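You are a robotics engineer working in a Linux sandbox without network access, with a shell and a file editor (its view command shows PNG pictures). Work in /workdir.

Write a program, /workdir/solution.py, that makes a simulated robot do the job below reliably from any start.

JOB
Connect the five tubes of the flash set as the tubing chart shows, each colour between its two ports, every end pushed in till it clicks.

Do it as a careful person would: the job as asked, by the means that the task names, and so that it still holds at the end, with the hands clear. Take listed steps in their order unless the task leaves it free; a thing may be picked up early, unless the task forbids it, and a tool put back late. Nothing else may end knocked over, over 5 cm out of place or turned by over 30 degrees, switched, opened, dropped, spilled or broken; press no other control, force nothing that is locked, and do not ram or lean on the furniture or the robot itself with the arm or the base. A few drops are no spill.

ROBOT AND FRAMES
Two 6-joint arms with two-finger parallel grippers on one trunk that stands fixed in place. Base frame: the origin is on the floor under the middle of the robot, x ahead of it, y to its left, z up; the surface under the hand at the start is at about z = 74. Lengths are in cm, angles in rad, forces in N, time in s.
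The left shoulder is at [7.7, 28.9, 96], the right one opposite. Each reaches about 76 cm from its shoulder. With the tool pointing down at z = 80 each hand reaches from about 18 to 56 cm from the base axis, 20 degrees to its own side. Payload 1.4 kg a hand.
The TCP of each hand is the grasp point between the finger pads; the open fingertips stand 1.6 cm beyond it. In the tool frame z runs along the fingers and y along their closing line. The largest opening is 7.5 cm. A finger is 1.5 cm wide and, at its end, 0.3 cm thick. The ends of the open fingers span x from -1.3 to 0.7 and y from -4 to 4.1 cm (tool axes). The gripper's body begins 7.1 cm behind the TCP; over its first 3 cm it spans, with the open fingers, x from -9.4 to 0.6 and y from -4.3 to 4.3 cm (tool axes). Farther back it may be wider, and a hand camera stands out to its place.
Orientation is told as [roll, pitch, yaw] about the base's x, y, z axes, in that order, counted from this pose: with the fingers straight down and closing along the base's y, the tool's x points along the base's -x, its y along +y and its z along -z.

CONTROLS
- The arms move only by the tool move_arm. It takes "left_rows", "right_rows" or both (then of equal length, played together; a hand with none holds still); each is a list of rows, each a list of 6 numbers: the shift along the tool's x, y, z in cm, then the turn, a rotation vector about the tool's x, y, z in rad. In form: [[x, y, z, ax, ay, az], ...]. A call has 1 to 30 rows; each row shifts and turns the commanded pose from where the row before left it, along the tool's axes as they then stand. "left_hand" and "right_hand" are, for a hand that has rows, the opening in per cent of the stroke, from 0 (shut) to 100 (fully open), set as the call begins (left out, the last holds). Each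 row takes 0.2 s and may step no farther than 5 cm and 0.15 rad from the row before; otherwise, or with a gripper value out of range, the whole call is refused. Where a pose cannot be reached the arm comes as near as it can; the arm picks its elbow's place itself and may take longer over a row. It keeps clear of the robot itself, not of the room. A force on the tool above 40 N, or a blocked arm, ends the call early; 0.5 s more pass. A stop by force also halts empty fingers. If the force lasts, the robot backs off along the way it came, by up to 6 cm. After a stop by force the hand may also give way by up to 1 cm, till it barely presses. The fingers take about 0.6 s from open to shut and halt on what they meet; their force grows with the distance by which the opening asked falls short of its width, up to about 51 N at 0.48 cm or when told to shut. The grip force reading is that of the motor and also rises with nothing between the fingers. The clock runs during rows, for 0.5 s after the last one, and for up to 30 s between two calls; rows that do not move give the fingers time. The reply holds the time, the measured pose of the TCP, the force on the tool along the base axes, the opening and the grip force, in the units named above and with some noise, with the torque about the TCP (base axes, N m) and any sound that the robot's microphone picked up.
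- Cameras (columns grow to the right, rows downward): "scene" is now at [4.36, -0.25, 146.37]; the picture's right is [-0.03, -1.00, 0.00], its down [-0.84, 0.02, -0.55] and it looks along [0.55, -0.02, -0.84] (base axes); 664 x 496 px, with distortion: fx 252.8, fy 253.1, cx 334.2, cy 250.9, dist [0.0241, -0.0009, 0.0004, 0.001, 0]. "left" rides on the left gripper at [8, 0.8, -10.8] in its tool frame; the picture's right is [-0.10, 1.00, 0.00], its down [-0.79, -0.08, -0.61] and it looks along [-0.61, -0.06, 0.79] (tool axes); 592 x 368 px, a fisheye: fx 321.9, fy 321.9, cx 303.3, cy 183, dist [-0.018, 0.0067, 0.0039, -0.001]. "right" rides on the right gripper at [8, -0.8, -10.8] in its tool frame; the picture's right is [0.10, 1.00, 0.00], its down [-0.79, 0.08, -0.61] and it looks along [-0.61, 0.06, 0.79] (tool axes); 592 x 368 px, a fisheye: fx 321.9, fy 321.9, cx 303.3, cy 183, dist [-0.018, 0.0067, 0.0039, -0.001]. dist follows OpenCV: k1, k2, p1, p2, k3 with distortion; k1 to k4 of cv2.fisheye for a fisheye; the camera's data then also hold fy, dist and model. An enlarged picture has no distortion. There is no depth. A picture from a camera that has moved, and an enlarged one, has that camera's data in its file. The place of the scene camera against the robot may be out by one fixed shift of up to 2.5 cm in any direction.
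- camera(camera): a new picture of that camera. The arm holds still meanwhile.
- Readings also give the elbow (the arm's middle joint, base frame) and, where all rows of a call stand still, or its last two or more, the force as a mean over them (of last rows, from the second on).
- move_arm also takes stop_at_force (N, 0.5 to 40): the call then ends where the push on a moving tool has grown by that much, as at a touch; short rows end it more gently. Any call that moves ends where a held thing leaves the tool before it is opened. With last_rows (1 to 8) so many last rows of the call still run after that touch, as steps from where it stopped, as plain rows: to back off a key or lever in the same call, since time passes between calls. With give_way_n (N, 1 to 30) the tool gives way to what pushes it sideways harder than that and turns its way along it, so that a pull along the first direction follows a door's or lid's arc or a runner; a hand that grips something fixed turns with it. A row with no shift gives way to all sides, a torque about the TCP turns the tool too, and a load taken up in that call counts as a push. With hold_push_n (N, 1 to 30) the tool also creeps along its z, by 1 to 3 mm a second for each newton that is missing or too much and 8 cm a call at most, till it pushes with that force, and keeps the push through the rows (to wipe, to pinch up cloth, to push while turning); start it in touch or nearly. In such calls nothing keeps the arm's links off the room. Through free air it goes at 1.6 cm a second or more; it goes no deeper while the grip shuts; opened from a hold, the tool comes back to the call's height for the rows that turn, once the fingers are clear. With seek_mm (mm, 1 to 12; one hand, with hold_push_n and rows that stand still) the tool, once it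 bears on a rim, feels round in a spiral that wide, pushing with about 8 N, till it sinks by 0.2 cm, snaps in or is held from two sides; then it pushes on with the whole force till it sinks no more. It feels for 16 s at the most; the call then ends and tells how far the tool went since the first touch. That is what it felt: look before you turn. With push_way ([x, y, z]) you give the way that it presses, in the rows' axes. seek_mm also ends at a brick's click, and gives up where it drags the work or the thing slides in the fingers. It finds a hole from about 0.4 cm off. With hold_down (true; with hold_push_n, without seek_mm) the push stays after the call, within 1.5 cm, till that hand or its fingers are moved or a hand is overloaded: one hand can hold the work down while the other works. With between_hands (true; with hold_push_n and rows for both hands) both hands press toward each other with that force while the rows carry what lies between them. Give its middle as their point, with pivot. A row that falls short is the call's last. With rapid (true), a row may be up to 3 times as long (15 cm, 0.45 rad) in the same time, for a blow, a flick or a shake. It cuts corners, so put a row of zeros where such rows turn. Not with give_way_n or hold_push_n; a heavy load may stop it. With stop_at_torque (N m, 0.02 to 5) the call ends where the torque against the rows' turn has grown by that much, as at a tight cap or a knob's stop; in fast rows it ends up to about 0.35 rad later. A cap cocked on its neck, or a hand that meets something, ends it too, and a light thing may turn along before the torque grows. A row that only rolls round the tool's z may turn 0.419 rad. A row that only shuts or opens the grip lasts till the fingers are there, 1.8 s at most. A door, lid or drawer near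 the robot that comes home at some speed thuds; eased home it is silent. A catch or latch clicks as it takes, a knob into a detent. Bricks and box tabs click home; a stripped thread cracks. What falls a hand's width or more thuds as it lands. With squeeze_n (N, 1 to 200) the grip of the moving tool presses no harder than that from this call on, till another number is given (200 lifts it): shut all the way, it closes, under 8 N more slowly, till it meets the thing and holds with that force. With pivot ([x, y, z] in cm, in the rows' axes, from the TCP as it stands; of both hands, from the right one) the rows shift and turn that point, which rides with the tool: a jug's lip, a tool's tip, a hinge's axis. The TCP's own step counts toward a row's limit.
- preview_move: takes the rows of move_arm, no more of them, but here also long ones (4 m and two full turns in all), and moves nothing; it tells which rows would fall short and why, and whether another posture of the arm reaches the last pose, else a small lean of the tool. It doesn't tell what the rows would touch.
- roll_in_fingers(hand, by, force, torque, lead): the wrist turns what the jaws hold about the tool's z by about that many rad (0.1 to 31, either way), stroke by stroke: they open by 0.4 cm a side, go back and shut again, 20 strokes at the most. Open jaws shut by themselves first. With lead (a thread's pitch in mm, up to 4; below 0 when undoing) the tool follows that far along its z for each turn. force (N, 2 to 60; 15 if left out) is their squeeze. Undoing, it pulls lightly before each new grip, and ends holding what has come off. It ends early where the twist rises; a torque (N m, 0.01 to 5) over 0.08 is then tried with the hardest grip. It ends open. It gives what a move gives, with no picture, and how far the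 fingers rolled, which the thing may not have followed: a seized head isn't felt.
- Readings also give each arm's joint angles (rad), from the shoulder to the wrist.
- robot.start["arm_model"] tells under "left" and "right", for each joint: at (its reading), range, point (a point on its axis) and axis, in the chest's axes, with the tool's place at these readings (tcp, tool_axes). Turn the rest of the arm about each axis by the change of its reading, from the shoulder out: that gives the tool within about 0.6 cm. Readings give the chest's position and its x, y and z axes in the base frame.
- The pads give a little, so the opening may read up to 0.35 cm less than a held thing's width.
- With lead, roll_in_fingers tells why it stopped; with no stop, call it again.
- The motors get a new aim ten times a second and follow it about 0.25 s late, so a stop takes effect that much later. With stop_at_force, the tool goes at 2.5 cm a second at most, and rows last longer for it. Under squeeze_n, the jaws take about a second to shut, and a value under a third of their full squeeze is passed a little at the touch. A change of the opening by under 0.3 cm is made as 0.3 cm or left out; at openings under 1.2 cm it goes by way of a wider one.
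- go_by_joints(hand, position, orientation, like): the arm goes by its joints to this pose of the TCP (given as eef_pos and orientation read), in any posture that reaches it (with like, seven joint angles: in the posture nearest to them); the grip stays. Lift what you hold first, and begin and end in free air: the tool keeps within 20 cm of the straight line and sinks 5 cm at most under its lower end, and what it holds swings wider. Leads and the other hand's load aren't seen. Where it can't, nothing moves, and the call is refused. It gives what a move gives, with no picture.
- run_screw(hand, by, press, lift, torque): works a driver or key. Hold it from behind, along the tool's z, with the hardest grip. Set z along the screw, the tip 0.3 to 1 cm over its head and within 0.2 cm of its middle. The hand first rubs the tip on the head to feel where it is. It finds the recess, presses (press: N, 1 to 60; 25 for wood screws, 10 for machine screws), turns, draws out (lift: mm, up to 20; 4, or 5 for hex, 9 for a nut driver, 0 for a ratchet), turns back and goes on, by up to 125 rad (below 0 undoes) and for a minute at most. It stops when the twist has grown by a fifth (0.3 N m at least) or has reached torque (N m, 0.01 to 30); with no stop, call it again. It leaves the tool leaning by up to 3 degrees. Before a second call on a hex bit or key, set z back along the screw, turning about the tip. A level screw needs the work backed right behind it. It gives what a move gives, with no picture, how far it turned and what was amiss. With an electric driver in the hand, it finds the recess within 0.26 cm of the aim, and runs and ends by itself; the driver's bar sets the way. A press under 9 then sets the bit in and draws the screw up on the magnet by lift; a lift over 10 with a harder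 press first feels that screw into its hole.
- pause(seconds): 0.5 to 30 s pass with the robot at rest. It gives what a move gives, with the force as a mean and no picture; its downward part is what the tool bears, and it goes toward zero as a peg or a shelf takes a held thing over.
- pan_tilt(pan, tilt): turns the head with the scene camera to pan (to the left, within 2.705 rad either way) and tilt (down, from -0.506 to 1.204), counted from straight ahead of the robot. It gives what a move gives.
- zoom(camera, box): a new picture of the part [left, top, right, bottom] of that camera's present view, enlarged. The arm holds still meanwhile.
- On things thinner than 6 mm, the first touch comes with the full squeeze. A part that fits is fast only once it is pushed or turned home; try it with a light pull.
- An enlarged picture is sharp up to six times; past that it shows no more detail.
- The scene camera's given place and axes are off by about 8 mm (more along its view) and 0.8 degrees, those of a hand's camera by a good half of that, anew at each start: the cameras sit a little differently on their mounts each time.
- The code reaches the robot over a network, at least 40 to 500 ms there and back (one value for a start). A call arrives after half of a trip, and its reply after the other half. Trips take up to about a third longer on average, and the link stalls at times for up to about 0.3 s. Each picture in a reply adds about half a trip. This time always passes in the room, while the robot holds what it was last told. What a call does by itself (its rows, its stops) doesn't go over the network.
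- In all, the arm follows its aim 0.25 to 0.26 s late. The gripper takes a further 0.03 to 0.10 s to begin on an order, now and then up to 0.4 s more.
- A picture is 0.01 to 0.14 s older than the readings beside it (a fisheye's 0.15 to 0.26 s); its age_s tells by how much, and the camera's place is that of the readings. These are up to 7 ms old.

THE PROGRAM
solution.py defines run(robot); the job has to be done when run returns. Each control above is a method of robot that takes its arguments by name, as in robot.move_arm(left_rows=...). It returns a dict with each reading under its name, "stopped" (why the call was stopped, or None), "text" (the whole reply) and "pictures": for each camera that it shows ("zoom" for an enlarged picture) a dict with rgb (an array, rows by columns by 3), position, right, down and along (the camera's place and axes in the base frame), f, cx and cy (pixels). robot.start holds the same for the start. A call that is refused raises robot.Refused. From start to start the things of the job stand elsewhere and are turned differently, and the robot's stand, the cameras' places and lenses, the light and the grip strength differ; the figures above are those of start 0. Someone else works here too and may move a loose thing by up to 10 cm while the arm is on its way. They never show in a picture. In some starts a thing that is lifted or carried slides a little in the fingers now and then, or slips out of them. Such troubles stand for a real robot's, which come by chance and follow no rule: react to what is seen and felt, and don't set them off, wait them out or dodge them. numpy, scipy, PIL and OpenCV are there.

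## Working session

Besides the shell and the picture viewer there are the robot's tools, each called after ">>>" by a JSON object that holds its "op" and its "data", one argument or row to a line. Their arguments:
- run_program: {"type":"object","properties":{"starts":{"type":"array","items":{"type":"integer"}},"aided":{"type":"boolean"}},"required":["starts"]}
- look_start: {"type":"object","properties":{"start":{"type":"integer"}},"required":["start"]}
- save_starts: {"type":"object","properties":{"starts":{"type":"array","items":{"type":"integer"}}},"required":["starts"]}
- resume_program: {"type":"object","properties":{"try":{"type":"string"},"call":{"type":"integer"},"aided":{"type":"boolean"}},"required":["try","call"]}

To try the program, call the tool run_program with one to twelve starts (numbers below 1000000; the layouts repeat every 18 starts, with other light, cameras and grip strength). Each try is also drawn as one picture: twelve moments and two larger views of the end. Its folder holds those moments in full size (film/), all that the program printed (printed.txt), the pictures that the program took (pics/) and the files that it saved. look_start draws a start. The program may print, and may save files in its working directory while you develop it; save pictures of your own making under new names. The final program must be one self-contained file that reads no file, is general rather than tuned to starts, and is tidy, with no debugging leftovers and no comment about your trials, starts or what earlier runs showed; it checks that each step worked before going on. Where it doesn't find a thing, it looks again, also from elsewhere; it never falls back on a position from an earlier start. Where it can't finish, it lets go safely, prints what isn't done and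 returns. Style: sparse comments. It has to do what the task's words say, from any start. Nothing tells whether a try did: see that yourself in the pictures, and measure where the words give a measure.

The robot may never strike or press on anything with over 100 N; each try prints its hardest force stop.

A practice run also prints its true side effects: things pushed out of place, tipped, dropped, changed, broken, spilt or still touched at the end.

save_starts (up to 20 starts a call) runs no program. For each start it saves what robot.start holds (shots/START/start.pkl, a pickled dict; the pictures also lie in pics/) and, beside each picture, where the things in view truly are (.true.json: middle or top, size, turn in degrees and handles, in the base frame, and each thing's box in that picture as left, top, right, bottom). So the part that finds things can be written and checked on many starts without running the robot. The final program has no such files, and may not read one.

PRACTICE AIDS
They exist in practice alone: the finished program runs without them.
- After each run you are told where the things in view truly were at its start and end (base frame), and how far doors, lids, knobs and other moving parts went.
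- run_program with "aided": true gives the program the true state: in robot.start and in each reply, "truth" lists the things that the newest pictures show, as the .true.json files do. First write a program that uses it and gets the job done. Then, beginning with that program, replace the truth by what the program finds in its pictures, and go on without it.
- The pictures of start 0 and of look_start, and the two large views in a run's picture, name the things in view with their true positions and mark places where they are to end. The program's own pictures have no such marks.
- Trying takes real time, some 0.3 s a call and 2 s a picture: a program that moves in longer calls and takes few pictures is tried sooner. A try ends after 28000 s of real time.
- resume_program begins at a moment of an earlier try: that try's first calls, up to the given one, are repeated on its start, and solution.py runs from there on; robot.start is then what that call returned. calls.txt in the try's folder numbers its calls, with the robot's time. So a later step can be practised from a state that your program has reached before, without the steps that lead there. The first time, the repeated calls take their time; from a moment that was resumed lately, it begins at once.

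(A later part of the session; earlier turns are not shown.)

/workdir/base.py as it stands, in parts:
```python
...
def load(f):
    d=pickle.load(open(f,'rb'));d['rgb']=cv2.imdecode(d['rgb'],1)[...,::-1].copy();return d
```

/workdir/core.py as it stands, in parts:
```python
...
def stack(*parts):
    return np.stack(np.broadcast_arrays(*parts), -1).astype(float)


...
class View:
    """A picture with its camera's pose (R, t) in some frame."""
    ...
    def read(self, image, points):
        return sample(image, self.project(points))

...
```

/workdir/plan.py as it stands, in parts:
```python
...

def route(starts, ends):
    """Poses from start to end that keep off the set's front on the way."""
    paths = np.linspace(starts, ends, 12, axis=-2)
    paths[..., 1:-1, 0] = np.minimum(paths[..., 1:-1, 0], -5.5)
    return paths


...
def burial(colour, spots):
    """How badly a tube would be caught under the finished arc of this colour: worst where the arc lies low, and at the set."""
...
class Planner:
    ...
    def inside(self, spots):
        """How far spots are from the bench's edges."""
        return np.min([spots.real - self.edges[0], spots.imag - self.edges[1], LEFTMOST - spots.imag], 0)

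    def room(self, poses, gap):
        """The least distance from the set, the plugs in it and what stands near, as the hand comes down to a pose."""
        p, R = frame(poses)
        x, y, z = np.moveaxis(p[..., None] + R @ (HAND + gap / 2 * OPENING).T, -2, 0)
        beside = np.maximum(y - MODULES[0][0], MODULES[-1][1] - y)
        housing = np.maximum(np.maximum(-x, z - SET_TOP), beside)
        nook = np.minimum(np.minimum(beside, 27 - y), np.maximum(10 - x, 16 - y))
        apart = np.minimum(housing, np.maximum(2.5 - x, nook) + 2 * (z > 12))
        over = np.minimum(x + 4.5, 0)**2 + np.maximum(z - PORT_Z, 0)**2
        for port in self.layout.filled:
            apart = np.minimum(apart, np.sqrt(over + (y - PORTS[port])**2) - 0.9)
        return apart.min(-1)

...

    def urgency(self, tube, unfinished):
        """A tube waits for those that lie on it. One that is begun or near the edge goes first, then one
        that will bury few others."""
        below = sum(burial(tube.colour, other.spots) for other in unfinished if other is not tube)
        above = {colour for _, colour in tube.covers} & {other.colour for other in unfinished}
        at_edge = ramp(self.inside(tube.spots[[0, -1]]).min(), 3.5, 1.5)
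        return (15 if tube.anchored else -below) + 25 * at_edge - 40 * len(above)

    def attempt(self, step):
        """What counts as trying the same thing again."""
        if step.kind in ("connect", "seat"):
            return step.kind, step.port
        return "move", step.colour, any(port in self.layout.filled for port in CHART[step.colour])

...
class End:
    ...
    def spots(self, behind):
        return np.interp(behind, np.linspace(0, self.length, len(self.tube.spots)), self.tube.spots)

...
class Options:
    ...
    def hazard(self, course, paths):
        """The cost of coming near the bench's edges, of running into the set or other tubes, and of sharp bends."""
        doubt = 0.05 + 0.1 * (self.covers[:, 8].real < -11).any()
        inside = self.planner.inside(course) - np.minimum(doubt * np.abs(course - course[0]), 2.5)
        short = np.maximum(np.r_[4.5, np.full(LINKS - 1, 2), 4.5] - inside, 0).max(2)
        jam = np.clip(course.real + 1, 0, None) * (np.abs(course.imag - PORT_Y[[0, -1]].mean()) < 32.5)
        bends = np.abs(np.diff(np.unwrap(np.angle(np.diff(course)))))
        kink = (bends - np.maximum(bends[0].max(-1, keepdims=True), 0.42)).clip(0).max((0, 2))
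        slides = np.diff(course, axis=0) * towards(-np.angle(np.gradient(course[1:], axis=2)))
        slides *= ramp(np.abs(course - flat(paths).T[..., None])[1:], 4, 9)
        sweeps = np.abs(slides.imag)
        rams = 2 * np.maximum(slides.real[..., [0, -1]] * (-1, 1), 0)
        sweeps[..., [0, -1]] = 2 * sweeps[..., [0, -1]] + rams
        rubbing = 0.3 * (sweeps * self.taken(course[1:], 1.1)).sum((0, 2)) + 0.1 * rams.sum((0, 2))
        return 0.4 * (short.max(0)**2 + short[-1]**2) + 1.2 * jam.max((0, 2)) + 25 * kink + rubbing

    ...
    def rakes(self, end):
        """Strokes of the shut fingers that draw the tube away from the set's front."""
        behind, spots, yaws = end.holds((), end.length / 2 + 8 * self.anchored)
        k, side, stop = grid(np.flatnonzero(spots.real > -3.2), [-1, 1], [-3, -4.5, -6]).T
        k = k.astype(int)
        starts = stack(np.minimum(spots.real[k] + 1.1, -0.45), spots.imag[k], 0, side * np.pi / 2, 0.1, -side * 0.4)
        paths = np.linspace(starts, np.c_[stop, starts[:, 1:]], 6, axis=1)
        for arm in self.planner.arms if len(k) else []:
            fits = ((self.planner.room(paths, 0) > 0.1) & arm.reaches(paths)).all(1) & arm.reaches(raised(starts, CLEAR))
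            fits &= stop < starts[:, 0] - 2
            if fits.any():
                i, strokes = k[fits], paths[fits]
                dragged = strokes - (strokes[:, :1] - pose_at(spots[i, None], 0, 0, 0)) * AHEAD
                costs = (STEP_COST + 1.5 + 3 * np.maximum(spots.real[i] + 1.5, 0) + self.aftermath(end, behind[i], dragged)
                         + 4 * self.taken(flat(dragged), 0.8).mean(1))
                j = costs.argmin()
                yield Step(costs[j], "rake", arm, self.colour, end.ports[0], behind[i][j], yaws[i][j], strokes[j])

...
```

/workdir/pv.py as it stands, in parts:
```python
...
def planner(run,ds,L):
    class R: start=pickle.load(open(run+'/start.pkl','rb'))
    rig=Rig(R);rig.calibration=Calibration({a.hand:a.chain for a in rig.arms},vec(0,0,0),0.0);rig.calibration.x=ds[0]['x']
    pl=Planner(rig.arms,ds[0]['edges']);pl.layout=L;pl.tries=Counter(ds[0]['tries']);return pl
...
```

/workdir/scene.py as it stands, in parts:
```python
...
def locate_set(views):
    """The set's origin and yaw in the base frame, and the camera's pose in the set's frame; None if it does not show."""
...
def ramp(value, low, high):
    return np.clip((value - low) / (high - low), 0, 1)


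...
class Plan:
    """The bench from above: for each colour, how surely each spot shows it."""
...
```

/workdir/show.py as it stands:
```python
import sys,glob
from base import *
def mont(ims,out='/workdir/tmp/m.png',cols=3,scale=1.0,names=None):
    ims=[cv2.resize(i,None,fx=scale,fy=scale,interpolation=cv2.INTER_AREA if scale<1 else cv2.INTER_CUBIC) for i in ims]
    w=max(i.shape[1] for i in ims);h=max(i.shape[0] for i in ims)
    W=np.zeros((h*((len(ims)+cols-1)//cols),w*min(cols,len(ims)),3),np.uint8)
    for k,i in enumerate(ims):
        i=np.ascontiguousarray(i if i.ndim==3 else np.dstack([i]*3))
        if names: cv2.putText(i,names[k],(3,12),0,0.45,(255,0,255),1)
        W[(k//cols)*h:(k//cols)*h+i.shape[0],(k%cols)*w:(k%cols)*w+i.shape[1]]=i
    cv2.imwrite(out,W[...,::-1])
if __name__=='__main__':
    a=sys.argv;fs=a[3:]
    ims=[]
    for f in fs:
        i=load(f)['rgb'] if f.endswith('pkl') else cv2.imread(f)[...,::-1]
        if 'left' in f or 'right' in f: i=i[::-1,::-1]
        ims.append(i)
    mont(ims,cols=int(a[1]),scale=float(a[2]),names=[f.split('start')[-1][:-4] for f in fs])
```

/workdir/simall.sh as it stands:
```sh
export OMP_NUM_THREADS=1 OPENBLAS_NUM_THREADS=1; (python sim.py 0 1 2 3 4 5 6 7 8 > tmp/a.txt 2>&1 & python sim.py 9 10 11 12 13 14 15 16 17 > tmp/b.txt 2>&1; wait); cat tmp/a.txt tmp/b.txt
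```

```bash
cd /workdir; python - <<'E'
s=open('plan.py').read()
s=s.replace("def room(self, poses, gap):","def room(self, poses, gap, bulk=0.9):").replace("(y - PORTS[port])**2) - 0.9)","(y - PORTS[port])**2) - bulk)")
s=s.replace("self.planner.room(paths, 0) > 0.1","self.planner.room(paths, 0, 1.5) > 0.1")
old=s[s.index("    def urgency"):s.index("    def attempt")]
new='''    def urgency(self, tube, unfinished):
        """A tube waits for those that lie on it. One that is begun, near the edge or wholly under the ports
        goes first, then one that will bury few others."""
        below = sum(burial(tube.colour, other.spots) for other in unfinished if other is not tube)
        above = {colour for _, colour in tube.covers} & {other.colour for other in unfinished}
        ends = tube.spots[[0, -1]]
        at_edge = ramp(self.inside(ends).min(), 3.5, 1.5)
        under_ports = (ramp(ends.real, -4, -2.5) * at_front(ends)).min()
        return (15 if tube.anchored else 16 * under_ports - below) + 25 * at_edge - 40 * len(above)

'''
s=s.replace(old,new)
s=s.replace("* (np.abs(course.imag - PORT_Y[[0, -1]].mean()) < 32.5)","* at_front(course)")
s=s.replace('''def route(starts''','''def at_front(spots):
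    return (spots.imag < MODULES[0][0] + 0.4) & (spots.imag > MODULES[-1][1] + 0.4)


def route(starts''')
open('plan.py','w').write(s)
E
time bash simall.sh
```

```text
0 18 43s 4.1 bm bC bC ym11 yr yC yC km kC kC gm28 gm16 gm13 rm rC rC gC gC
1 16 29s 3.8 rC rC bm bC bC gr34 ym12 ym yC yC gm29 gC gC km16 kC12 kC
2 16 43s 3.3 km12 rC rC bt23 bC bC km kC kC gm gC gC yr23 ym20 yC10 yC
3 14 37s 2.3 yC!2.3 yC rm11 rC rC gm11 gC gC bm17 bC bC km32 kC kC
4 15 53s 4.7 ym yC10 yC rC rC gm14 gC gC bm25 bm11 bC bC km16 kC kC
5 16 45s 3.9 yr15 yC yC gC gC rm rm rC rC bm12 bC bt bC km17 kC kC
6 16 38s 4.0 bm ym yC yC km13 kt12 kC kC bC bC gm17 rC rC gm10 gC gC
7 18 35s 3.2 bm gm gC gC bC bC rm10 rC rC ym13 yC yC kt34 km20 km14 kC kt10 kC
8 17 36s 3.4 rC rC ym10 yC yC gm10 gC gC km24 km19 kC kC bm36 bm28 bm11 bC bC
9 17 50s 3.3 ym15 ym yC yC rm rC rC bm11 km11 kC kC gm14 gC gC bm bC bC
10 18 45s 4.6 rC rC km11 kC kC ym12 yt19 yC yC bm16 bC bt bC gt34 gm21 gm17 gC gC
11 16 39s 3.0 rm rC rC bm10 gm bC bC gC gC yt16 yC yC kr27 km16 kC13 kC
12 15 32s 6.0 km16 rC rC kC kC gm12 gC gC yr24 ym20 yC yC bm25 bC bC
13 16 50s 4.2 rm rC rC km kC kC bt17 bm bC bC ym14 yC yC gm21 gC gC
14 19 47s 4.0 gm rm rC rC gC gC yr16 km17 kC10 kC ym16 ym14 yC yC bm37 bm28 bm14 bC bC
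15 14 37s 2.9 ym9 yC yC rC rC km kC kC gm18 bm14 bC bC gC9 gC
16 16 32s 2.9 kr21 gm rC rC gC gC yC12 ym yC bm14 bC bC kt33 km23 kC kC
17 15 32s 2.1 yr31!2.1 yC20 ym yC rC rC bm15 bC bC km kC kC gm17 gC9 gC
real	6m5.301s
user	11m38.128s
sys	0m5.648s
```

>>> {"op": "run_program", "data": {
  "starts": [14,17,6,1]
}}

```text
start 14: the program ran to its end; ended at 1112 s after 509 calls; force stops 0; side effects: none; picture: runs/016_start14/film.png
truly, at the start (base frame, cm): red tube middle [38.6, 15.8, 74.3]; red tube end middle [39.5, 31.8, 74.6], turned 176.0 degrees; red tube end middle [37.7, -0.2, 74.6], turned 176.0 degrees; blue tube middle [46.9, -29.6, 74.3]; blue tube end middle [46.8, -13.6, 74.6], turned 175.0 degrees; blue tube end middle [47.4, -45.6, 74.6], turned 178.0 degrees; yellow tube middle [43.4, -19.4, 74.3]; yellow tube end middle [47.5, -0.2, 74.6], turned 172.0 degrees; yellow tube end middle [40.8, -38.8, 74.6], turned -178.0 degrees; green tube middle [34.6, 7.0, 74.3]; green tube end middle [33.9, 25.9, 74.6], turned -178.0 degrees; green tube end middle [35.2, -11.9, 74.6], turned -179.0 degrees; black tube middle [45.2, -6.3, 74.4]; black tube end middle [47.2, 13.8, 74.6], turned 176.0 degrees; black tube end middle [44.8, -26.4, 74.7], turned -88.0 degrees
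truly, at the end (base frame, cm): red tube middle [39.0, 15.1, 75.3]; red tube end middle [47.2, 21.8, 76.6], turned -89.0 degrees; red tube end middle [47.2, 9.0, 76.6], turned -102.0 degrees; blue tube middle [38.9, 9.7, 75.4]; blue tube end middle [47.2, 16.2, 76.6], turned 90.0 degrees; blue tube end middle [47.2, 3.5, 76.6], turned 98.0 degrees; yellow tube middle [37.9, -13.0, 75.2]; yellow tube end middle [47.2, -2.0, 76.6], turned -49.0 degrees; yellow tube end middle [47.2, -22.2, 76.6], turned -68.0 degrees; green tube middle [38.7, -16.5, 75.6]; green tube end middle [47.2, -9.2, 76.6], turned 72.0 degrees; green tube end middle [47.2, -27.8, 76.6], turned -125.0 degrees; black tube middle [37.7, -25.3, 75.2]; black tube end middle [47.2, -14.8, 76.5], turned -19.0 degrees; black tube end middle [47.2, -36.0, 76.6], turned 174.0 degrees; mug middle [49.0, -70.0, 77.7], turned -50.0 degrees
LECT IN seen 0.20,-0.01|0.86 down [-0.06 -0.05  0.33] F10 held p-1|0.53 push 8:1.41 snap
 bla:conn 0.5-30
[210] r connect black b0.3 [ -6.1 -27.3   1.1] DETECTOR OUT seen 0.04,0.02|0.93 down [-0.14  0.06  0.2 ] F11 held p0|0.51 push 6:1.51 snap
 gre:move 6.6--22 red:conn 2.8--23
[273] l connect red b0.3 [-10.7 -21.7  -1.6] PUMP A seen 0.38,-0.05|0.97 down [-0.12 -0.13  0.3 ] F6 held p-2|0.52 push 7:1.52 snap
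 red:conn 0.3-30
[343] l connect red b0.3 [-8.8 11.3  1.1] SOLVENTS A seen 0.38,0.01|0.97 down [-0.04  0.11  0.19] F14 held p1|0.51 push 6:1.32 snap
 gre:move 9.8--22
[409] r move green b0.3 [-13.3 -33.4   1.6] [-12.5 -55.    1.2   1.8] seen 0.18,-0.05|0.93 down [ 0.   -0.12  0.33] F10
 blu:move 36.9-0 gre:conn 4.2--22
[454] r connect green b0.3 [-13.3 -18.3   1.6] DETECTOR IN seen 0.12,0.02|0.97 down [-0.06  0.08  0.31] F7 held p0|0.50 push 7:1.42 snap
 gre:conn 0.1-30
[520] r connect green b0.3 [-12.7 -58.5  -1.1] COLUMN OUT seen 0.20,-0.02|0.97 down [-0.07 -0.1   0.36] F9 held p1|0.53 push 8:1.43 snap
 blu:move 39.3-0 yel:rake 23.3--11
[588] r rake yellow b6.3 [ -0.8 -28.2   1.6] [ -6.  -28.2   1.6   0. ] down [-0.01 -0.09  0.28] [-2.24 -0.05  6.64]
 blu:move 35.7-0 yel:move 15.1--11
[627] l move yellow b-0.4 [ -5.5 -21.5  -1.8] [-13.8 -12.5  -1.9   1.8] seen 0.31,-0.02|0.93 down [-0.01 -0.    0.28] F3
 yel:conn 9.3--11
[673] r connect yellow b0.3 [-14.3 -12.6   1.4] PUMP OUT seen 0.15,0.01|0.97 down [-0.19  0.07  0.27] F9 held p0|0.54 push 6:1.44 snap
 yel:conn 2.2-30
[744] r connect yellow b0.0 [ -8.2 -51.9  -1.1] COLUMN IN seen 0.10,-0.00|0.93 down [ 0.   -0.11  0.27] F8 held p-0|0.55 push 6:1.55 snap
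 blu:move 37.3-0
[808] r move blue b-0.4 [ -1.1 -67.7  -1.5] [-13.1 -68.9  -1.    1.8] seen 0.19,-0.02|0.97 down [-0.14 -0.04  0.21] F6
 blu:move 33.9-0
[844] r move blue b12.3 [-11.2 -50.5   0.8] [-13.9 -49.4   1.3   1.8] seen 0.00,0.00|0.78 down [-0.04 -0.02  0.35] F4
 blu:move 30.6-0
[883] r move blue b-0.4 [ -6.9 -39.3   0.7] [ -8.7 -16.6   0.7   4.5] seen 0.08,0.01|0.97 down [0.17 0.05 0.24] F6
 blu:move 12.4-0
[926] l move blue b0.3 [ -8.8 -16.9   1.1] [-7.7  9.1  0.9  4.5] seen 0.14,-0.00|0.97 down [-0.05  0.05  0.31] F6
 blu:conn 3.3-0
[972] l connect blue b0.3 [-11.8 -20.8  -1.4] PUMP B seen 0.43,-0.03|0.97 down [-0.05 -0.06  0.43] F5 held p-0|0.52 push 7:1.42 snap
 blu:conn 1.4-30
[1042] l connect blue b0.3 [-9.7  5.6  1.1] SOLVENTS B seen 0.29,0.00|0.97 down [0.07 0.15 0.31] F7 held p-1|0.53 push 8:1.38 snap
All five tubes are connected.

start 17: the program ran to its end; ended at 2324 s after 1349 calls; force stops 1, the hardest at 44 N; side effects: flash green a on the floor; flash green b on the floor; picture: runs/016_start17/film.png
truly, at the start (base frame, cm): red tube middle [39.9, 26.7, 74.3]; red tube end middle [42.9, 42.5, 74.6], turned 169.0 degrees; red tube end middle [37.0, 11.0, 74.6], turned 169.0 degrees; blue tube middle [33.2, -19.3, 74.3]; blue tube end middle [33.2, -3.3, 74.6], turned 180.0 degrees; blue tube end middle [33.2, -35.3, 74.6], turned -179.0 degrees; yellow tube middle [46.8, -16.8, 74.3]; yellow tube end middle [47.1, 2.9, 74.6], turned 180.0 degrees; yellow tube end middle [46.5, -36.6, 74.6], turned 179.0 degrees; green tube middle [44.9, 11.8, 74.3]; green tube end middle [43.9, 30.7, 74.6], turned -177.0 degrees; green tube end middle [45.9, -7.1, 74.6], turned -177.0 degrees; black tube middle [42.6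, 1.8, 74.3]; black tube end middle [43.5, 22.0, 74.6], turned 178.0 degrees; black tube end middle [41.8, -18.4, 74.6], turned 177.0 degrees; mug middle [49.0, -60.0, 77.7], turned -50.0 degrees
truly, at the end (base frame, cm): red tube middle [39.0, 25.5, 75.3]; red tube end middle [47.2, 31.8, 76.6], turned -48.0 degrees; red tube end middle [47.2, 19.0, 76.6], turned 153.0 degrees; blue tube middle [34.3, 16.6, 72.9]; blue tube end middle [47.1, 13.6, 76.6], turned 88.0 degrees; blue tube end middle [29.0, 17.0, 61.2], turned 128.0 degrees; yellow tube middle [37.8, -2.4, 75.2]; yellow tube end middle [47.2, 8.0, 76.6], turned 134.0 degrees; yellow tube end middle [47.2, -12.3, 76.6], turned -7.0 degrees; green tube middle [21.8, 19.2, 0.5]; green tube end middle [17.2, 33.1, 0.7], turned -14.0 degrees; green tube end middle [29.3, 23.4, 0.6], turned 11.0 degrees; black tube middle [37.7, -15.8, 75.3]; black tube end middle [47.2, -4.8, 76.6], turned 97.0 degrees; black tube end middle [47.2, -26.0, 76.6], turned -51.0 degrees; mug middle [49.0, -60.0, 77.7], turned -50.0 degrees
 not close on the blue tube
(SOLVENTS B out 0.43)
[1828] l seat blue b0.3 [-2.  -5.6  0. ] SOLVENTS B push 9:0.94
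 blu:move 60.2-30
[1870] l move blue b10.3 [-14.8  -3.2   0.5] [-18.1   1.1   1.    1.8] seen 0.00,0.00|0.85 down [0.05 0.08 0.24] F14
(SOLVENTS B out 0.17) blu:move 111.5-30
[1903] l move blue b10.3 [-14.8  -0.4   0.1] [-16.2   1.7   0.1   1.8] seen 0.20,0.00|0.79 down [-0.09 -0.01  0.31] F7
(SOLVENTS B out 0.20) blu:move 114.5-30
[1934] l move blue b10.3 [-14.9  -0.9   0.2] [-16.4   1.3   0.2   1.8] seen 0.40,0.00|0.81 down [-0.04 -0.01  0.27] F9
(SOLVENTS B out 0.23) blu:move 117.6-30
[1964] l move blue b9.3 [-15.8  -1.1   0.2] [-17.8   0.7   0.3   1.8] seen 0.10,0.00|0.79 down [-0.07  0.04  0.25] F15
(SOLVENTS B out 0.24) blu:move 120.8-30
[1996] l move blue b10.3 [-14.8  -0.5   0.1] [-16.2   1.9   0.1   1.8] seen 0.30,0.00|0.76 down [-0.07  0.    0.3 ] F9
(SOLVENTS B out 0.30) blu:move 64.8-30
[2027] l move blue b4.3 [-20.4  -2.9   0.8] [-15.   -2.9   1.2   1.8] seen 0.10,0.00|0.61 down [-0.18  0.   -0.81] F10 gap 0.0
  HALTED the fingers did not close on the blue tube
(SOLVENTS B out 0.30) blu:move 126.4-30
[2061] l move blue b10.3 [-14.9  -0.8   0.1] [-17.    0.7   0.2   1.8] seen 0.30,0.00|0.80 down [-0.04  0.14  0.25] F12
(SOLVENTS B out 0.33) blu:move 129.8-30
[2092] l move blue b12.3 [-13.   -0.4   0.2] [-15.2   1.8   0.2   1.8] seen 0.40,0.00|0.81 down [ 0.02 -0.06  0.41] F12 gap 0.0
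  HALTED the fingers did not close on the blue tube
(SOLVENTS B out 0.35) blu:move 133.2-30
[2118] l move blue b8.3 [-16.9  -1.4   0.2] [-18.8   0.3   0.6   1.8] seen 0.00,0.00|0.79 down [-0.05  0.13  0.28] F14
(SOLVENTS B out 0.35) blu:move 135.9-30
[2150] l move blue b11.3 [-13.9   0.3   0.1] [-15.2   2.7  -0.    1.8] seen 0.30,0.00|0.84 down [0.12 0.11 0.28] F9
(SOLVENTS B gone) blu:conn 19.4-0
[2180] l connect blue b0.3 [-3.8 -4.5 -0.4] PUMP B seen 0.03,0.01|0.93 down [ 0.07 -0.07  0.08] F16 held p-0|0.44 push 8:1.53 snap
 blu:move 106.9-30
[2239] l move blue b9.3 [-15.3 -15.5   0.3] [-16.5 -13.1   0.4   1.8] seen 0.00,0.00|0.84 down [-0.03 -0.02  0.28] F5
 blu:move 106.1-30
[2271] l move blue b13.3 [-11.5 -14.2  -0.1] [-14.7 -11.   -0.1   1.8] seen 0.60,0.00|0.85 down [ 0.17 -0.1   0.26] F11
(PUMP B out 0.13) blu:move 109.2-30
[2303] l move blue b3.3 [-21.  -15.8  -2.7] [-23.5 -22.4  -2.3   1.8] seen 0.00,0.00|0.00
  HALTED the blue tube is not where it was
(PUMP B out 0.12)Not done, no plug is home in: SOLVENTS B, PUMP B, DETECTOR IN, COLUMN OUT.

start 6: the program ran to its end; ended at 808 s after 430 calls; force stops 0; side effects: none; picture: runs/016_start6/film.png
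truly, at the start (base frame, cm): red tube middle [41.2, 33.9, 74.3]; red tube end middle [44.9, 49.5, 74.6], turned 170.0 degrees; red tube end middle [37.4, 18.3, 74.7], turned -106.0 degrees; blue tube middle [34.7, -20.0, 74.3]; blue tube end middle [35.9, -4.0, 74.6], turned 176.0 degrees; blue tube end middle [33.6, -35.9, 74.6], turned 177.0 degrees; yellow tube middle [42.5, -18.3, 74.3]; yellow tube end middle [40.3, 1.3, 74.6], turned -173.0 degrees; yellow tube end middle [44.7, -37.9, 74.6], turned -173.0 degrees; green tube middle [38.8, 21.4, 74.3]; green tube end middle [33.4, 39.5, 74.6], turned -165.0 degrees; green tube end middle [42.6, 2.9, 74.6], turned -178.0 degrees; black tube middle [44.8, -4.1, 74.3]; black tube end middle [44.5, 16.2, 74.6], turned -179.0 degrees; black tube end middle [45.0, -24.3, 74.6], turned 180.0 degrees
truly, at the end (base frame, cm): red tube middle [39.1, 24.8, 75.3]; red tube end middle [47.2, 31.8, 76.6], turned -90.0 degrees; red tube end middle [47.2, 19.0, 76.6], turned -136.0 degrees; blue tube middle [39.0, 19.6, 75.5]; blue tube end middle [47.2, 26.2, 76.6], turned -79.0 degrees; blue tube end middle [47.2, 13.5, 76.6], turned 25.0 degrees; yellow tube middle [39.0, -3.6, 75.3]; yellow tube end middle [47.2, 8.0, 76.6], turned -179.0 degrees; yellow tube end middle [47.2, -12.2, 76.6], turned -114.0 degrees; green tube middle [38.2, -9.3, 75.4]; green tube end middle [47.2, 0.8, 76.6], turned 126.0 degrees; green tube end middle [47.2, -17.8, 76.6], turned 139.0 degrees; black tube middle [37.7, -15.8, 75.1]; black tube end middle [47.2, -4.8, 76.6], turned 40.0 degrees; black tube end middle [47.2, -26.0, 76.6], turned 169.0 degrees; mug middle [49.0, -60.0, 77.7], turned -50.0 degrees
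left 7 7 [0.19 0.11 0.03] [49.03 31.83 73.55 -0.  ] (np.float64(-18.79999999999984), np.float64(-74.2000000000009))

right 7 7 [ 0.57 -0.13 -0.4 ] [48.88 30.47 73.4  -0.03] (np.float64(-18.79999999999984), np.float64(-74.2000000000009))

 red:conn 4.9--12
[88] l connect red b0.3 [-10.9 -13.1  -1.8] PUMP A seen 0.25,-0.02|0.97 down [ 0.01 -0.05  0.13] F7 held p2|0.51 push 7:1.49 snap
 red:conn 0.1-30
[152] l connect red b0.3 [-8.  11.2  1.1] SOLVENTS A seen 0.32,0.01|0.97 down [-0.09  0.06  0.25] F7 held p-2|0.50 push 8:1.45 snap
 blu:move 7.3--9
[206] l move blue b-0.4 [-12.6 -35.4  -1.7] [-6.3 -8.5 -2.   4.5] seen 0.36,-0.01|0.93 down [-0.05 -0.06  0.3 ] F6
 blu:conn 2.7--9
[245] l connect blue b0.3 [-6.7 -8.8  1.3] SOLVENTS B seen 0.19,-0.10|0.91 down [-0.08  0.04  0.22] F5 held p12|0.45 push 7:1.21 snap
 blu:conn 0.4-30
[304] l connect blue b0.3 [-14.8 -29.7  -1.6] PUMP B seen 0.34,-0.02|0.97 down [-0.06 -0.05  0.34] F6 held p-0|0.49 push 8:1.43 snap
 bla:move 10.1--3 yel:move 4.9--6
[360] r move yellow b0.8 [ -8.1 -31.3   1.7] [-13.6 -18.7   1.3   1.8] seen 0.15,0.01|0.97 down [-0.01 -0.09  0.23] F8
 yel:conn 1.6--6
[401] r connect yellow b0.3 [-13.5 -18.2   1.4] PUMP OUT seen 0.34,0.01|0.97 down [-0.05  0.01  0.36] F6 held p-1|0.50 push 5:1.54 snap
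 yel:conn 0.5-30
[452] r connect yellow b0.3 [ -6.5 -55.7  -1.2] COLUMN IN seen 0.20,-0.02|0.97 down [-0.03 -0.09  0.25] F6 held p-1|0.50 push 6:1.42 snap
 bla:move 12.4-0
[504] r move black b-0.4 [ -3.5 -56.5   1.6] [ -8.  -69.1   1.8   1.8] seen 0.08,-0.02|0.79 down [-0.07 -0.    0.5 ] F9
 bla:conn 3.8-0
[542] r connect black b0.3 [ -8.2 -68.3  -1.4] COLLECT IN seen 0.16,-0.03|0.75 down [-0.05 -0.1   0.27] F9 held p1|0.46 push 7:1.49 snap
 bla:conn 2.1-30
[601] r connect black b0.0 [ -3.6 -28.2   1. ] DETECTOR OUT seen 0.18,0.04|0.86 down [-0.06  0.08  0.17] F8 held p1|0.47 push 6:1.53 snap
 gre:move 16.6-0
[652] r move green b0.8 [ -6.  -28.1   1.7] [ -9.8 -60.7   1.7   4.5] seen 0.16,-0.02|0.92 down [ 0.07 -0.05  0.28] F5
 gre:conn 10.0-0
[693] r connect green b0.3 [ -9.7 -61.4  -1.5] COLUMN OUT seen 0.22,0.03|0.92 down [-0.04 -0.07  0.33] F8 held p8|0.48 push 6:1.46 snap
 gre:conn 1.2-30
[754] r connect green b0.3 [-10.2 -22.1   1.1] DETECTOR IN seen 0.30,0.03|0.97 down [-0.   -0.09  0.32] F6 held p0|0.49 push 6:1.56 snap
All five tubes are connected.

start 1: the program ran to its end; ended at 1092 s after 604 calls; force stops 0; side effects: none; picture: runs/016_start1/film.png
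truly, at the start (base frame, cm): red tube middle [45.3, 30.5, 74.3]; red tube end middle [48.1, 46.3, 74.6], turned 169.0 degrees; red tube end middle [42.6, 14.7, 74.6], turned 169.0 degrees; blue tube middle [41.4, -14.5, 74.3]; blue tube end middle [42.1, 1.4, 74.6], turned 177.0 degrees; blue tube end middle [40.7, -30.5, 74.6], turned 178.0 degrees; yellow tube middle [49.7, -4.6, 74.3]; yellow tube end middle [51.6, 14.9, 74.6], turned 175.0 degrees; yellow tube end middle [46.9, -24.1, 74.6], turned 170.0 degrees; green tube middle [49.9, 18.3, 74.4]; green tube end middle [48.2, 37.2, 74.6], turned 178.0 degrees; green tube end middle [52.3, -0.4, 74.7], turned -83.0 degrees; black tube middle [47.8, 2.2, 74.4]; black tube end middle [46.6, 22.4, 74.6], turned 169.0 degrees; black tube end middle [50.5, -17.8, 74.7], turned -83.0 degrees
truly, at the end (base frame, cm): red tube middle [44.0, 30.1, 75.3]; red tube end middle [52.2, 36.8, 76.6], turned -37.0 degrees; red tube end middle [52.2, 24.0, 76.6], turned 158.0 degrees; blue tube middle [43.9, 24.6, 75.5]; blue tube end middle [52.2, 31.2, 76.6], turned 81.0 degrees; blue tube end middle [52.2, 18.5, 76.6], turned 56.0 degrees; yellow tube middle [42.7, 2.8, 75.3]; yellow tube end middle [52.2, 13.0, 76.6], turned 120.0 degrees; yellow tube end middle [52.1, -7.2, 76.6], turned -58.0 degrees; green tube middle [43.5, -3.4, 75.3]; green tube end middle [52.1, 5.9, 76.6], turned 70.0 degrees; green tube end middle [52.2, -12.8, 76.6], turned 6.0 degrees; black tube middle [42.7, -10.8, 75.1]; black tube end middle [52.2, 0.2, 76.6], turned 167.0 degrees; black tube end middle [52.2, -21.0, 76.6], turned 160.0 degrees; mug middle [54.0, -55.0, 77.7], turned -50.0 degrees
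-66.1  -1.3   4.5] seen 0.16,-0.05|0.79 down [ 0.07 -0.08  0.41] F7
 bla:conn 0.8--20
[374] r connect black b0.3 [-12.6 -65.5  -1.3] COLLECT IN seen 0.07,-0.01|0.83 down [ 0.07 -0.03  0.19] F5 held p-17|0.49
  HALTED the plug sits askew in the fingers
 bla:conn 3.1--19
[412] r connect black b0.0 [ -4.8 -57.7  -0.4] COLLECT IN seen 0.06,0.01|0.78 down [ 0.02 -0.04  0.14] F5 held p4|0.48 push 9:1.24
  HALTED the black plug did not click into COLLECT IN
 bla:move 8.1--18
[477] l move black b0.3 [ -8.  -26.6   1. ] [-13.3 -14.6   1.1   1.8] seen 0.10,-0.01|0.94 down [-0.05  0.09  0.17] F5
 bla:conn 6.1--18
[515] r connect black b0.3 [ -8.3 -53.   -1.2] COLLECT IN seen 0.10,-0.03|0.80 down [0.04 0.02 0.2 ] F3 held p-0|0.46 push 6:1.19 snap
 bla:conn 0.9-30
[570] r connect black b0.3 [-15.  -25.6   1.5] DETECTOR OUT seen 0.18,0.03|0.95 down [ 0.02 -0.01  0.26] F4 held p0|0.46 push 6:1.41 snap
 gre:move 36.5--11
[625] l move green b11.3 [ -3.5 -24.8  -1.6] [ -7.6 -20.6  -1.7   1.8] seen 0.10,0.00|0.71 down [-0.04 -0.04  0.18] F4
 yel:move 16.5--3
[659] r move yellow b0.8 [ -6.4 -60.8  -1.7] [-14.4 -65.6  -1.4   1.8] seen 0.12,-0.03|0.94 down [0.1  0.01 0.16] F5
 yel:move 26.0--3 gre:move 13.9--10
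[696] r move green b0.8 [ -5.  -32.1   1.9] [ -8.6 -60.9   1.8   4.5] seen 0.11,-0.04|0.88 down [ 0.05 -0.02  0.44] F4
 gre:conn 4.6--10
[734] r connect green b0.3 [ -8.4 -61.5  -1.4] COLUMN OUT seen 0.22,0.10|0.92 down [-0.03 -0.15  0.2 ] F5 held p11|0.46 push 8:1.47 snap
 gre:conn 0.6-30
[794] l connect green b0.3 [ -8.7 -23.6   0.9] DETECTOR IN seen 0.11,0.02|0.96 down [0.11 0.11 0.21] F6 held p0|0.50 push 7:1.51 snap
 yel:move 32.2-0
[847] r move yellow b18.3 [ -8.8 -46.2   0.9] [-14.4 -49.1   1.2   1.8] seen 0.00,0.00|0.85 down [-0.06 -0.08  0.16] F5
 yel:move 24.4-0
[880] l move yellow b0.8 [ -5.4 -33.4   0.9] [-6.3 10.4  1.6  4.5] seen 0.11,0.01|0.97 down [ 0.33 -0.07  0.4 ] F8
 yel:move 17.5-0
[918] l move yellow b0.3 [-7.1  6.1  1.4] [-5.9  3.4  1.2  1.8] seen 0.33,-0.05|0.95 down [-0.05 -0.03  0.19] F9
 yel:conn 17.1-0
[951] l connect yellow b0.0 [ -8.6 -32.9  -1.2] COLUMN IN seen 0.26,0.00|0.97 down [0.02 0.01 0.24] F4 held p0|0.52 push 6:1.67 snap
 yel:move 10.4-44
[1005] l move yellow b0.8 [-16.  -13.6  -1.6] [ -9.7 -10.9  -1.9   4.5] seen 0.22,-0.01|0.94 down [0.02 0.03 0.34] F4
 yel:conn 1.0-30
[1038] l connect yellow b0.0 [ -9.7 -10.7   1.4] PUMP OUT seen 0.25,-0.05|0.94 down [0.   0.03 0.24] F5 held p9|0.53 push 6:1.40 snap
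All five tubes are connected.
```

```bash
cd /workdir; grep -n "^\[\|HALT" runs/016_start17/printed.txt | cut -c1-190 | head -48; python pv.py -t 016_start17 0 16 1
```

```text
6:[82] l connect red b0.3 [-11.5 -20.4  -1.8] PUMP A seen 0.19,-0.02|0.97 down [-0.01 -0.06  0.11] F9 held p-1|0.46 push 7:1.53 snap
8:[143] l connect red b0.3 [-5.5 10.8  1. ] SOLVENTS A seen 0.34,0.02|0.97 down [-0.04  0.14  0.23] F7 held p-0|0.48 push 8:1.37 snap
10:[198] l move blue b-0.4 [-15.3 -34.7  -1.6] [-14.  -26.8  -2.6   1.8] seen 0.40,-0.00|0.93 down [-0.01 -0.    0.25] F4
12:[236] l connect blue b0.3 [-14.6 -26.6   0.7] SOLVENTS B seen 0.07,0.01|0.96 down [-0.01  0.09  0.2 ] F8 held p0|0.46 push 6:1.37 snap
14:[291] l move blue b9.3 [-15.3  -5.4   0.2] [-16.1  -8.    0.2   1.8] seen 0.20,0.00|0.84 down [-0.16  0.03  0.21] F16
16:[326] l move blue b8.3 [-16.5  -7.6   0.3] [-17.9  -5.4   0.5   1.8] seen 0.00,0.00|0.82 down [-0.03  0.14  0.26] F7
18:[360] l move blue b9.3 [-15.4  -5.3   0.3] [-16.6  -7.5   0.2   1.8] seen 0.30,0.00|0.85 down [-0.02 -0.07  0.2 ] F19
20:[393] l move blue b7.3 [-17.4  -7.7   0.3] [-18.9  -9.7   0.5   1.8] seen 0.00,0.00|0.75 down [-0.03  0.03  0.25] F10
22:[427] l move blue b5.3 [-19.3 -10.6   0.6] [-14.  -14.9   1.4   1.8] seen 0.20,0.00|0.78 down [-0.03  0.05  0.22] F13
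24:[464] l move blue b5.3 [-19.  -11.1   0.5] [-17.1  -5.8   1.7   1.8] seen 0.20,0.00|0.70
25:  HALTED there is no room for the hand
27:[480] l move blue b9.3 [-15.8  -8.8   0.5] [-20.4  -1.1   1.    1.8] seen 0.10,0.00|0.87 down [ 0.07 -0.01  0.24] F9
29:[519] l move blue b10.3 [-14.5  -1.1   0.2] [-14.2   1.5   0.1   1.8] seen 0.40,0.00|0.84 down [0.09 0.03 0.21] F11
31:[552] l move blue b9.3 [-15.5  -0.4   0.1] [-14.5   2.1   0.1   1.8] seen 0.30,0.00|0.74 down [-0.04  0.01  0.28] F12
33:[586] l move blue b8.3 [-16.4  -1.4   0.2] [-16.6   1.1   0.3   1.8] seen 0.20,0.00|0.76 down [0.04 0.07 0.27] F9
35:[623] r move black b0.3 [ -6.7 -49.9  -1.6] [-13.3 -60.2  -1.2   1.8] seen 0.22,0.03|0.84 down [ 0.04 -0.07  0.22] F5
37:[664] r connect black b0.3 [ -7.  -22.1   1.2] DETECTOR OUT seen 0.07,-0.00|0.94 down [-0.06 -0.08  0.23] F5 held p-1|0.46 push 6:1.40 snap
39:[717] r connect black b0.3 [-13.6 -63.3  -1. ] COLLECT IN seen 0.11,0.01|0.84 down [-0.1  -0.15  0.16] F16 held p-1|0.47 push 6:1.38 snap
41:[772] l move blue b13.3 [-11.7  -0.3  -0.5] [-12.9   1.9  -0.7   1.8] seen 0.00,0.00|0.03
42:  HALTED the blue tube is not where it was
44:[786] l move blue b9.3 [-15.6  -0.5   0.2] [-17.7   0.9   0.3   1.8] seen 0.30,0.00|0.78 down [-0.15  0.    0.27] F8
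46:[818] r rake yellow b4.3 [ -0.4 -33.2   1.6] [ -6.  -33.2   1.6   0. ] down [-0.07 -0.07  0.24] [-3.76 -1.01  7.16]
48:[852] l move yellow b-0.4 [ -6.9 -28.6  -1.5] [-13.7 -14.   -2.    4.5] seen 0.33,0.03|0.94 down [-0.01  0.02  0.14] F5
50:[892] l connect yellow b0.3 [-13.6 -14.3   1.2] PUMP OUT seen 0.08,0.01|0.97 down [-0.03 -0.07  0.24] F5 held p-1|0.50 push 6:1.41 snap
52:[948] r connect yellow b0.3 [ -6.9 -51.2  -0.9] COLUMN IN seen 0.05,-0.02|0.97 down [ 0.04 -0.08  0.18] F6 held p0|0.52 push 7:1.67 snap
54:[1006] l move blue b12.3 [-12.5  -0.3  -0.2] [-14.6   2.5  -0.2   1.8] seen 0.90,0.00|0.71 down [0.05 0.01 0.37] F11
56:[1037] l move blue b11.3 [-13.5  -0.4   0.2] [-14.6   2.    0.2   1.8] seen 0.50,0.00|0.85 down [0.12 0.07 0.35] F8
58:[1067] l move blue b7.3 [-17.4  -0.8   0.3] [-10.1  -3.1   1.1   1.8] seen 0.10,0.00|0.79 down [0.05 0.02 0.33] F9
60:[1097] l seat blue b0.3 [-2.  -5.6  0. ] SOLVENTS B push 9:0.95
62:[1140] l move blue b11.3 [-13.7  -2.7   0.5] [-18.3   5.    0.9   1.8] seen 0.00,0.00|0.87 down [-0.01  0.05  0.59] F4
64:[1168] l connect blue b0.0 [-7.8 -1.9 -0.3] SOLVENTS B seen 0.33,-0.08|0.97 down [0.07 0.02 0.18] F9 held p-7|0.44
65:  HALTED the plug sits askew in the fingers
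67:[1206] l connect blue b0.3 [-7.2 -5.1 -0. ] SOLVENTS B seen 0.12,-0.04|0.97 down [-0.11 -0.04  0.19] F14 held p1|0.45 push 6:1.43 snap
69:[1261] l move blue b6.3 [-18.1  -5.5   0.5] [-9.3 -5.   1.2  1.8] seen 0.10,0.00|0.77 down [-0.05  0.06  0.29] F9
71:[1294] l move blue b9.3 [-15.4  -5.1   0.7] [-12.7  -0.9   1.5   1.8] seen 0.00,0.00|0.89 down [-0.02 -0.01  0.3 ] F7
73:[1326] l move blue b11.3 [-13.8  -1.9   0.6] [-20.    3.6   0.8   1.8] seen 0.10,0.00|0.84 down [0.01 0.08 0.22] F13
75:[1360] l move blue b12.3 [-12.6   0.4  -0.1] [-14.1   3.   -0.1   1.8] seen 0.60,0.00|0.81 down [-0.15  0.05  0.18] F14
77:[1390] l move blue b10.3 [-14.6   0.2   0. ] [-16.4   2.2   0.1   1.8] seen 0.40,0.00|0.87 down [-0.19 -0.    0.24] F15
79:[1420] l seat blue b0.3 [-2.  -5.6  0. ] SOLVENTS B
80:  HALTED stopped in row 3 (left hand): the force on the tool passed its limit at 44 N (the readings
82:[1461] l connect blue b0.3 [-9.2 -4.9 -0.2] SOLVENTS B seen 0.24,-0.03|0.96 down [ 0.07 -0.06  0.18] F16 held p-7|0.45 push 9:1.42
83:  HALTED the blue plug did not click into SOLVENTS B
85:[1525] l connect blue b0.3 [-8.8 -5.8 -0.1] SOLVENTS B seen 0.10,-0.02|0.97 down [ 0.22 -0.12  0.14] F22 held p-1|0.46 rim [0.07 0.22 0.33] held p-2|0.42 push 8:1.43 snap
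87:[1599] l move blue b6.3 [-18.1  -5.9   0.5] [-17.9  -9.9   1.3   1.8] seen 0.10,0.00|0.79 down [0.03 0.01 0.3 ] F11
89:[1634] l move blue b8.3 [-16.4  -8.7   0.9] [-16.6  -2.7   1.3   1.8] seen 0.30,0.00|0.83 down [-0.04 -0.08  0.27] F14
91:[1674] l move blue b12.3 [-13.4  -1.5   0.7] [-18.9   2.    0.8   1.8] seen 0.00,0.00|0.88 down [ 0.11 -0.11  0.51] F11 gap 0.0
92:  HALTED the fingers did not close on the blue tube
94:[1702] l move blue b6.3 [-18.   -4.9   0.4] [-12.7  -4.9   1.3   1.8] seen 0.10,0.00|0.70 down [-0.08  0.07  0.29] F15
```

View /workdir/tmp/m.png

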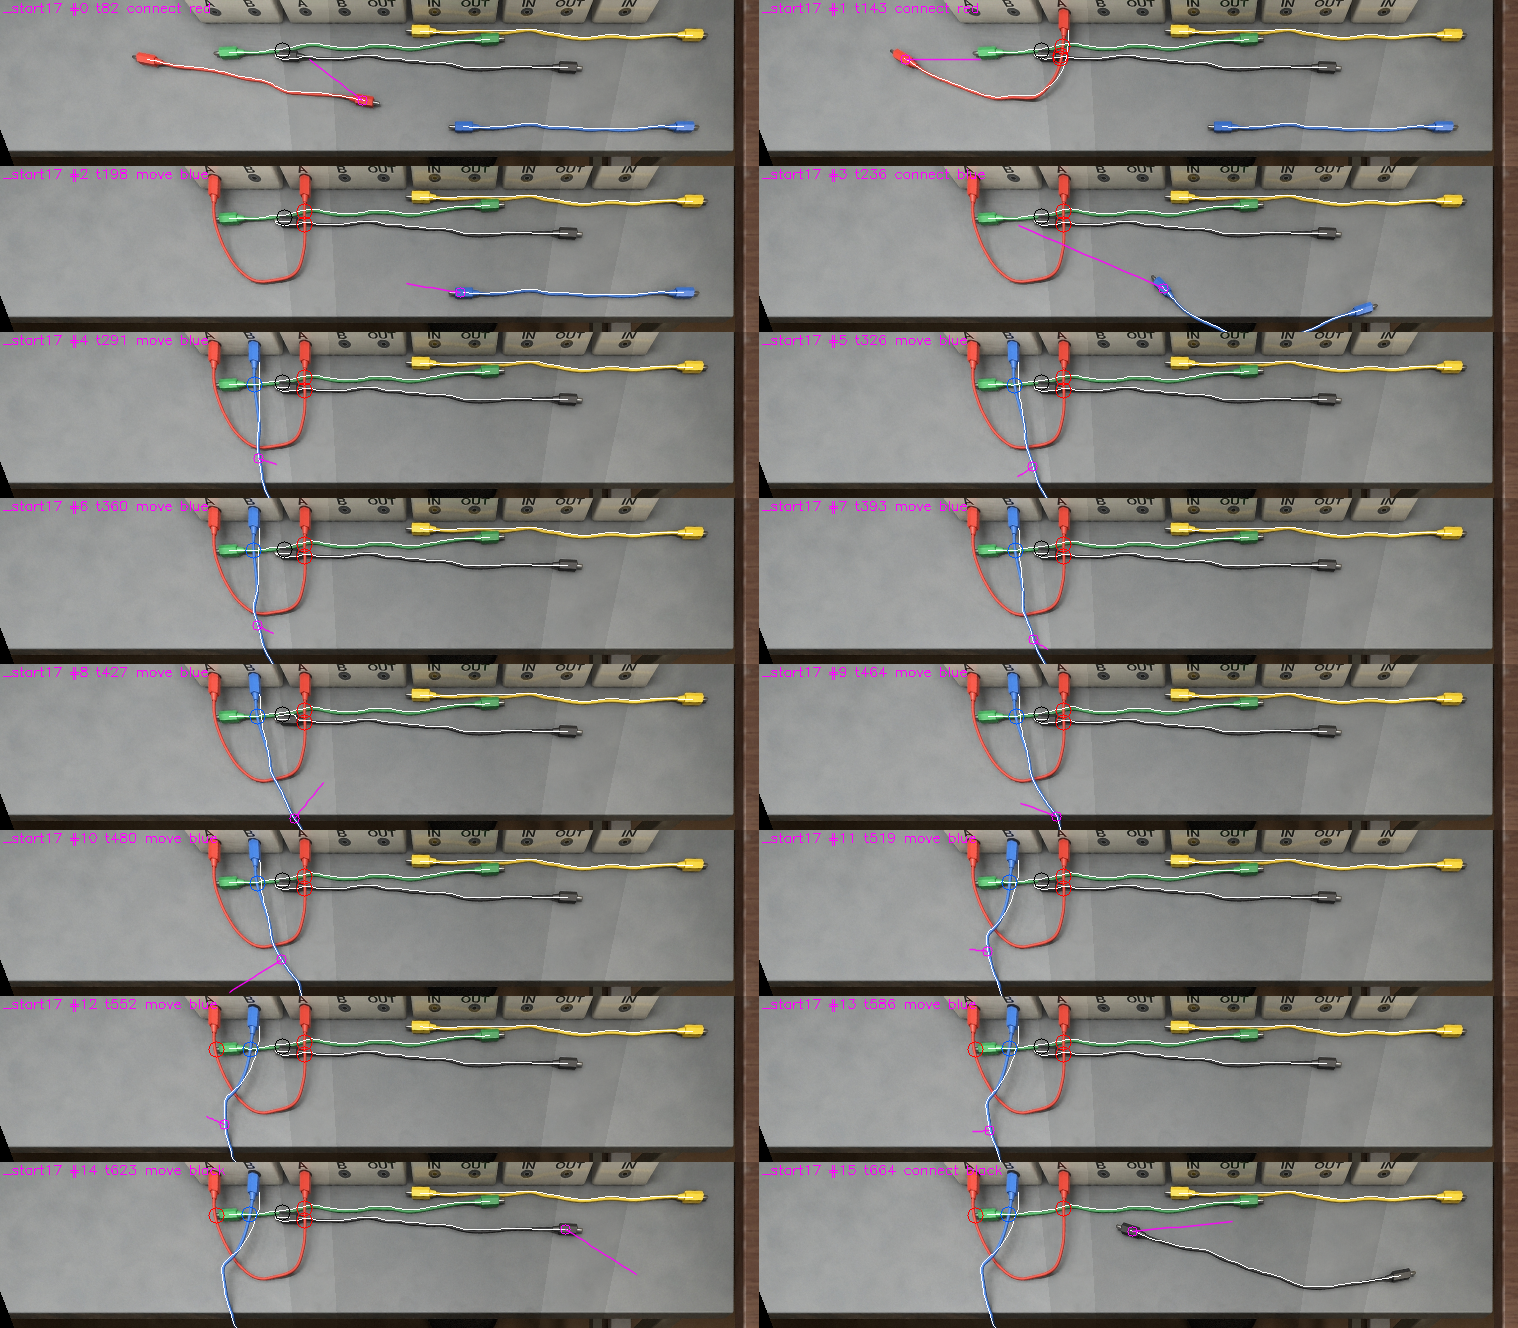

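```bash
cd /workdir; for r in runs/01[3-6]_*; do echo -n "$r "; grep -m1 "^left" $r/printed.txt | sed 's/np.float64//g' | cut -c1-140; done; cat > t38.py <<'E'
import pickle,glob,sys,time
from job import *
from base import load
from show import mont
ims=[];names=[]
for run in sys.argv[1:]:
    views=[View(load(f)) for f in sorted(glob.glob('runs/'+run+'/k/*find_set*'))]
    origin,yaw,*pose=locate_set(views)
    vs=[v.at(*pose) for v in views]
    plan=Plan(vs,(-30,-90),(0,30))
    P=np.stack([plan.x,plan.y,np.full_like(plan.x,RADIUS)],-1)
    L=np.array([v.read(v.rgb.astype(np.float32),P) for v in vs]);n=np.isfinite(L).sum(0)
    im=(np.nan_to_num(L).sum(0)/np.maximum(n,1)).astype(np.uint8)
    ims+=[cv2.resize(im[::-1,::-1],None,fx=.6,fy=.6),cv2.resize(np.dstack([plan.plain[::-1,::-1].astype(np.uint8)*255]*3),None,fx=.6,fy=.6)];names+=[run,'']
mont(ims,cols=2,names=names)
E
python t38.py 016_start17 016_start14 016_start1 014_start9
```

```text
runs/013_start0 left 7 7 [-0.31  0.2   0.54] [47.35 26.64 73.83 -0.01] ((-18.79999999999984), (-74.2000000000009))
runs/013_start1 left 7 7 [0.15 0.2  0.25] [52.1  36.87 73.88  0.02] ((-18.79999999999984), (-74.30000000000089))
runs/013_start7 left 7 7 [-0.07 -0.63  0.05] [47.5  27.03 73.59  0.01] ((-18.69999999999984), (-74.1000000000009))
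runs/013_start8 left 7 7 [-0.12 -0.2   0.78] [48.75 26.73 73.24 -0.01] ((-18.69999999999984), (-74.1000000000009))
runs/014_start10 left 7 7 [ 0.14 -0.3   0.08] [49.13 16.7  73.41  0.  ] ((-18.69999999999984), (-74.1000000000009))
runs/014_start11 left 7 7 [-0.2  -0.03  0.61] [49.87 21.98 73.44  0.  ] ((-18.79999999999984), (-74.2000000000009))
runs/014_start12 left 7 7 [-0.06  0.19  0.28] [48.53 31.93 73.43  0.01] ((-18.79999999999984), (-74.2000000000009))
runs/014_start9 left 7 7 [0.24 0.09 0.26] [47.75 26.09 73.77 -0.01] ((-18.69999999999984), (-74.1000000000009))
runs/015_start13 left 7 7 [ 0.4  -0.13  0.44] [48.06 36.31 73.79 -0.01] ((-18.69999999999984), (-74.2000000000009))
runs/015_start14 runs/015_start15 left 7 7 [0.04 0.11 0.69] [49.56 27.37 73.43  0.01] ((-18.69999999999984), (-74.2000000000009))
runs/015_start16 left 7 7 [-0.49 -0.28  1.18] [48.22 27.12 73.58  0.01] ((-18.79999999999984), (-74.1000000000009))
runs/016_start1 left 7 7 [0.14 0.19 0.27] [52.09 36.78 73.92  0.01] ((-18.899999999999842), (-74.30000000000089))
runs/016_start14 left 7 7 [0.47 0.14 0.59] [49.11 20.66 73.51 -0.01] ((-18.79999999999984), (-74.1000000000009))
runs/016_start17 left 7 7 [-0.29 -0.49  0.66] [48.03 32.45 73.81  0.01] ((-30.0), (-74.2000000000009))
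runs/016_start6 left 7 7 [0.19 0.11 0.03] [49.03 31.83 73.55 -0.  ] ((-18.79999999999984), (-74.2000000000009))
```

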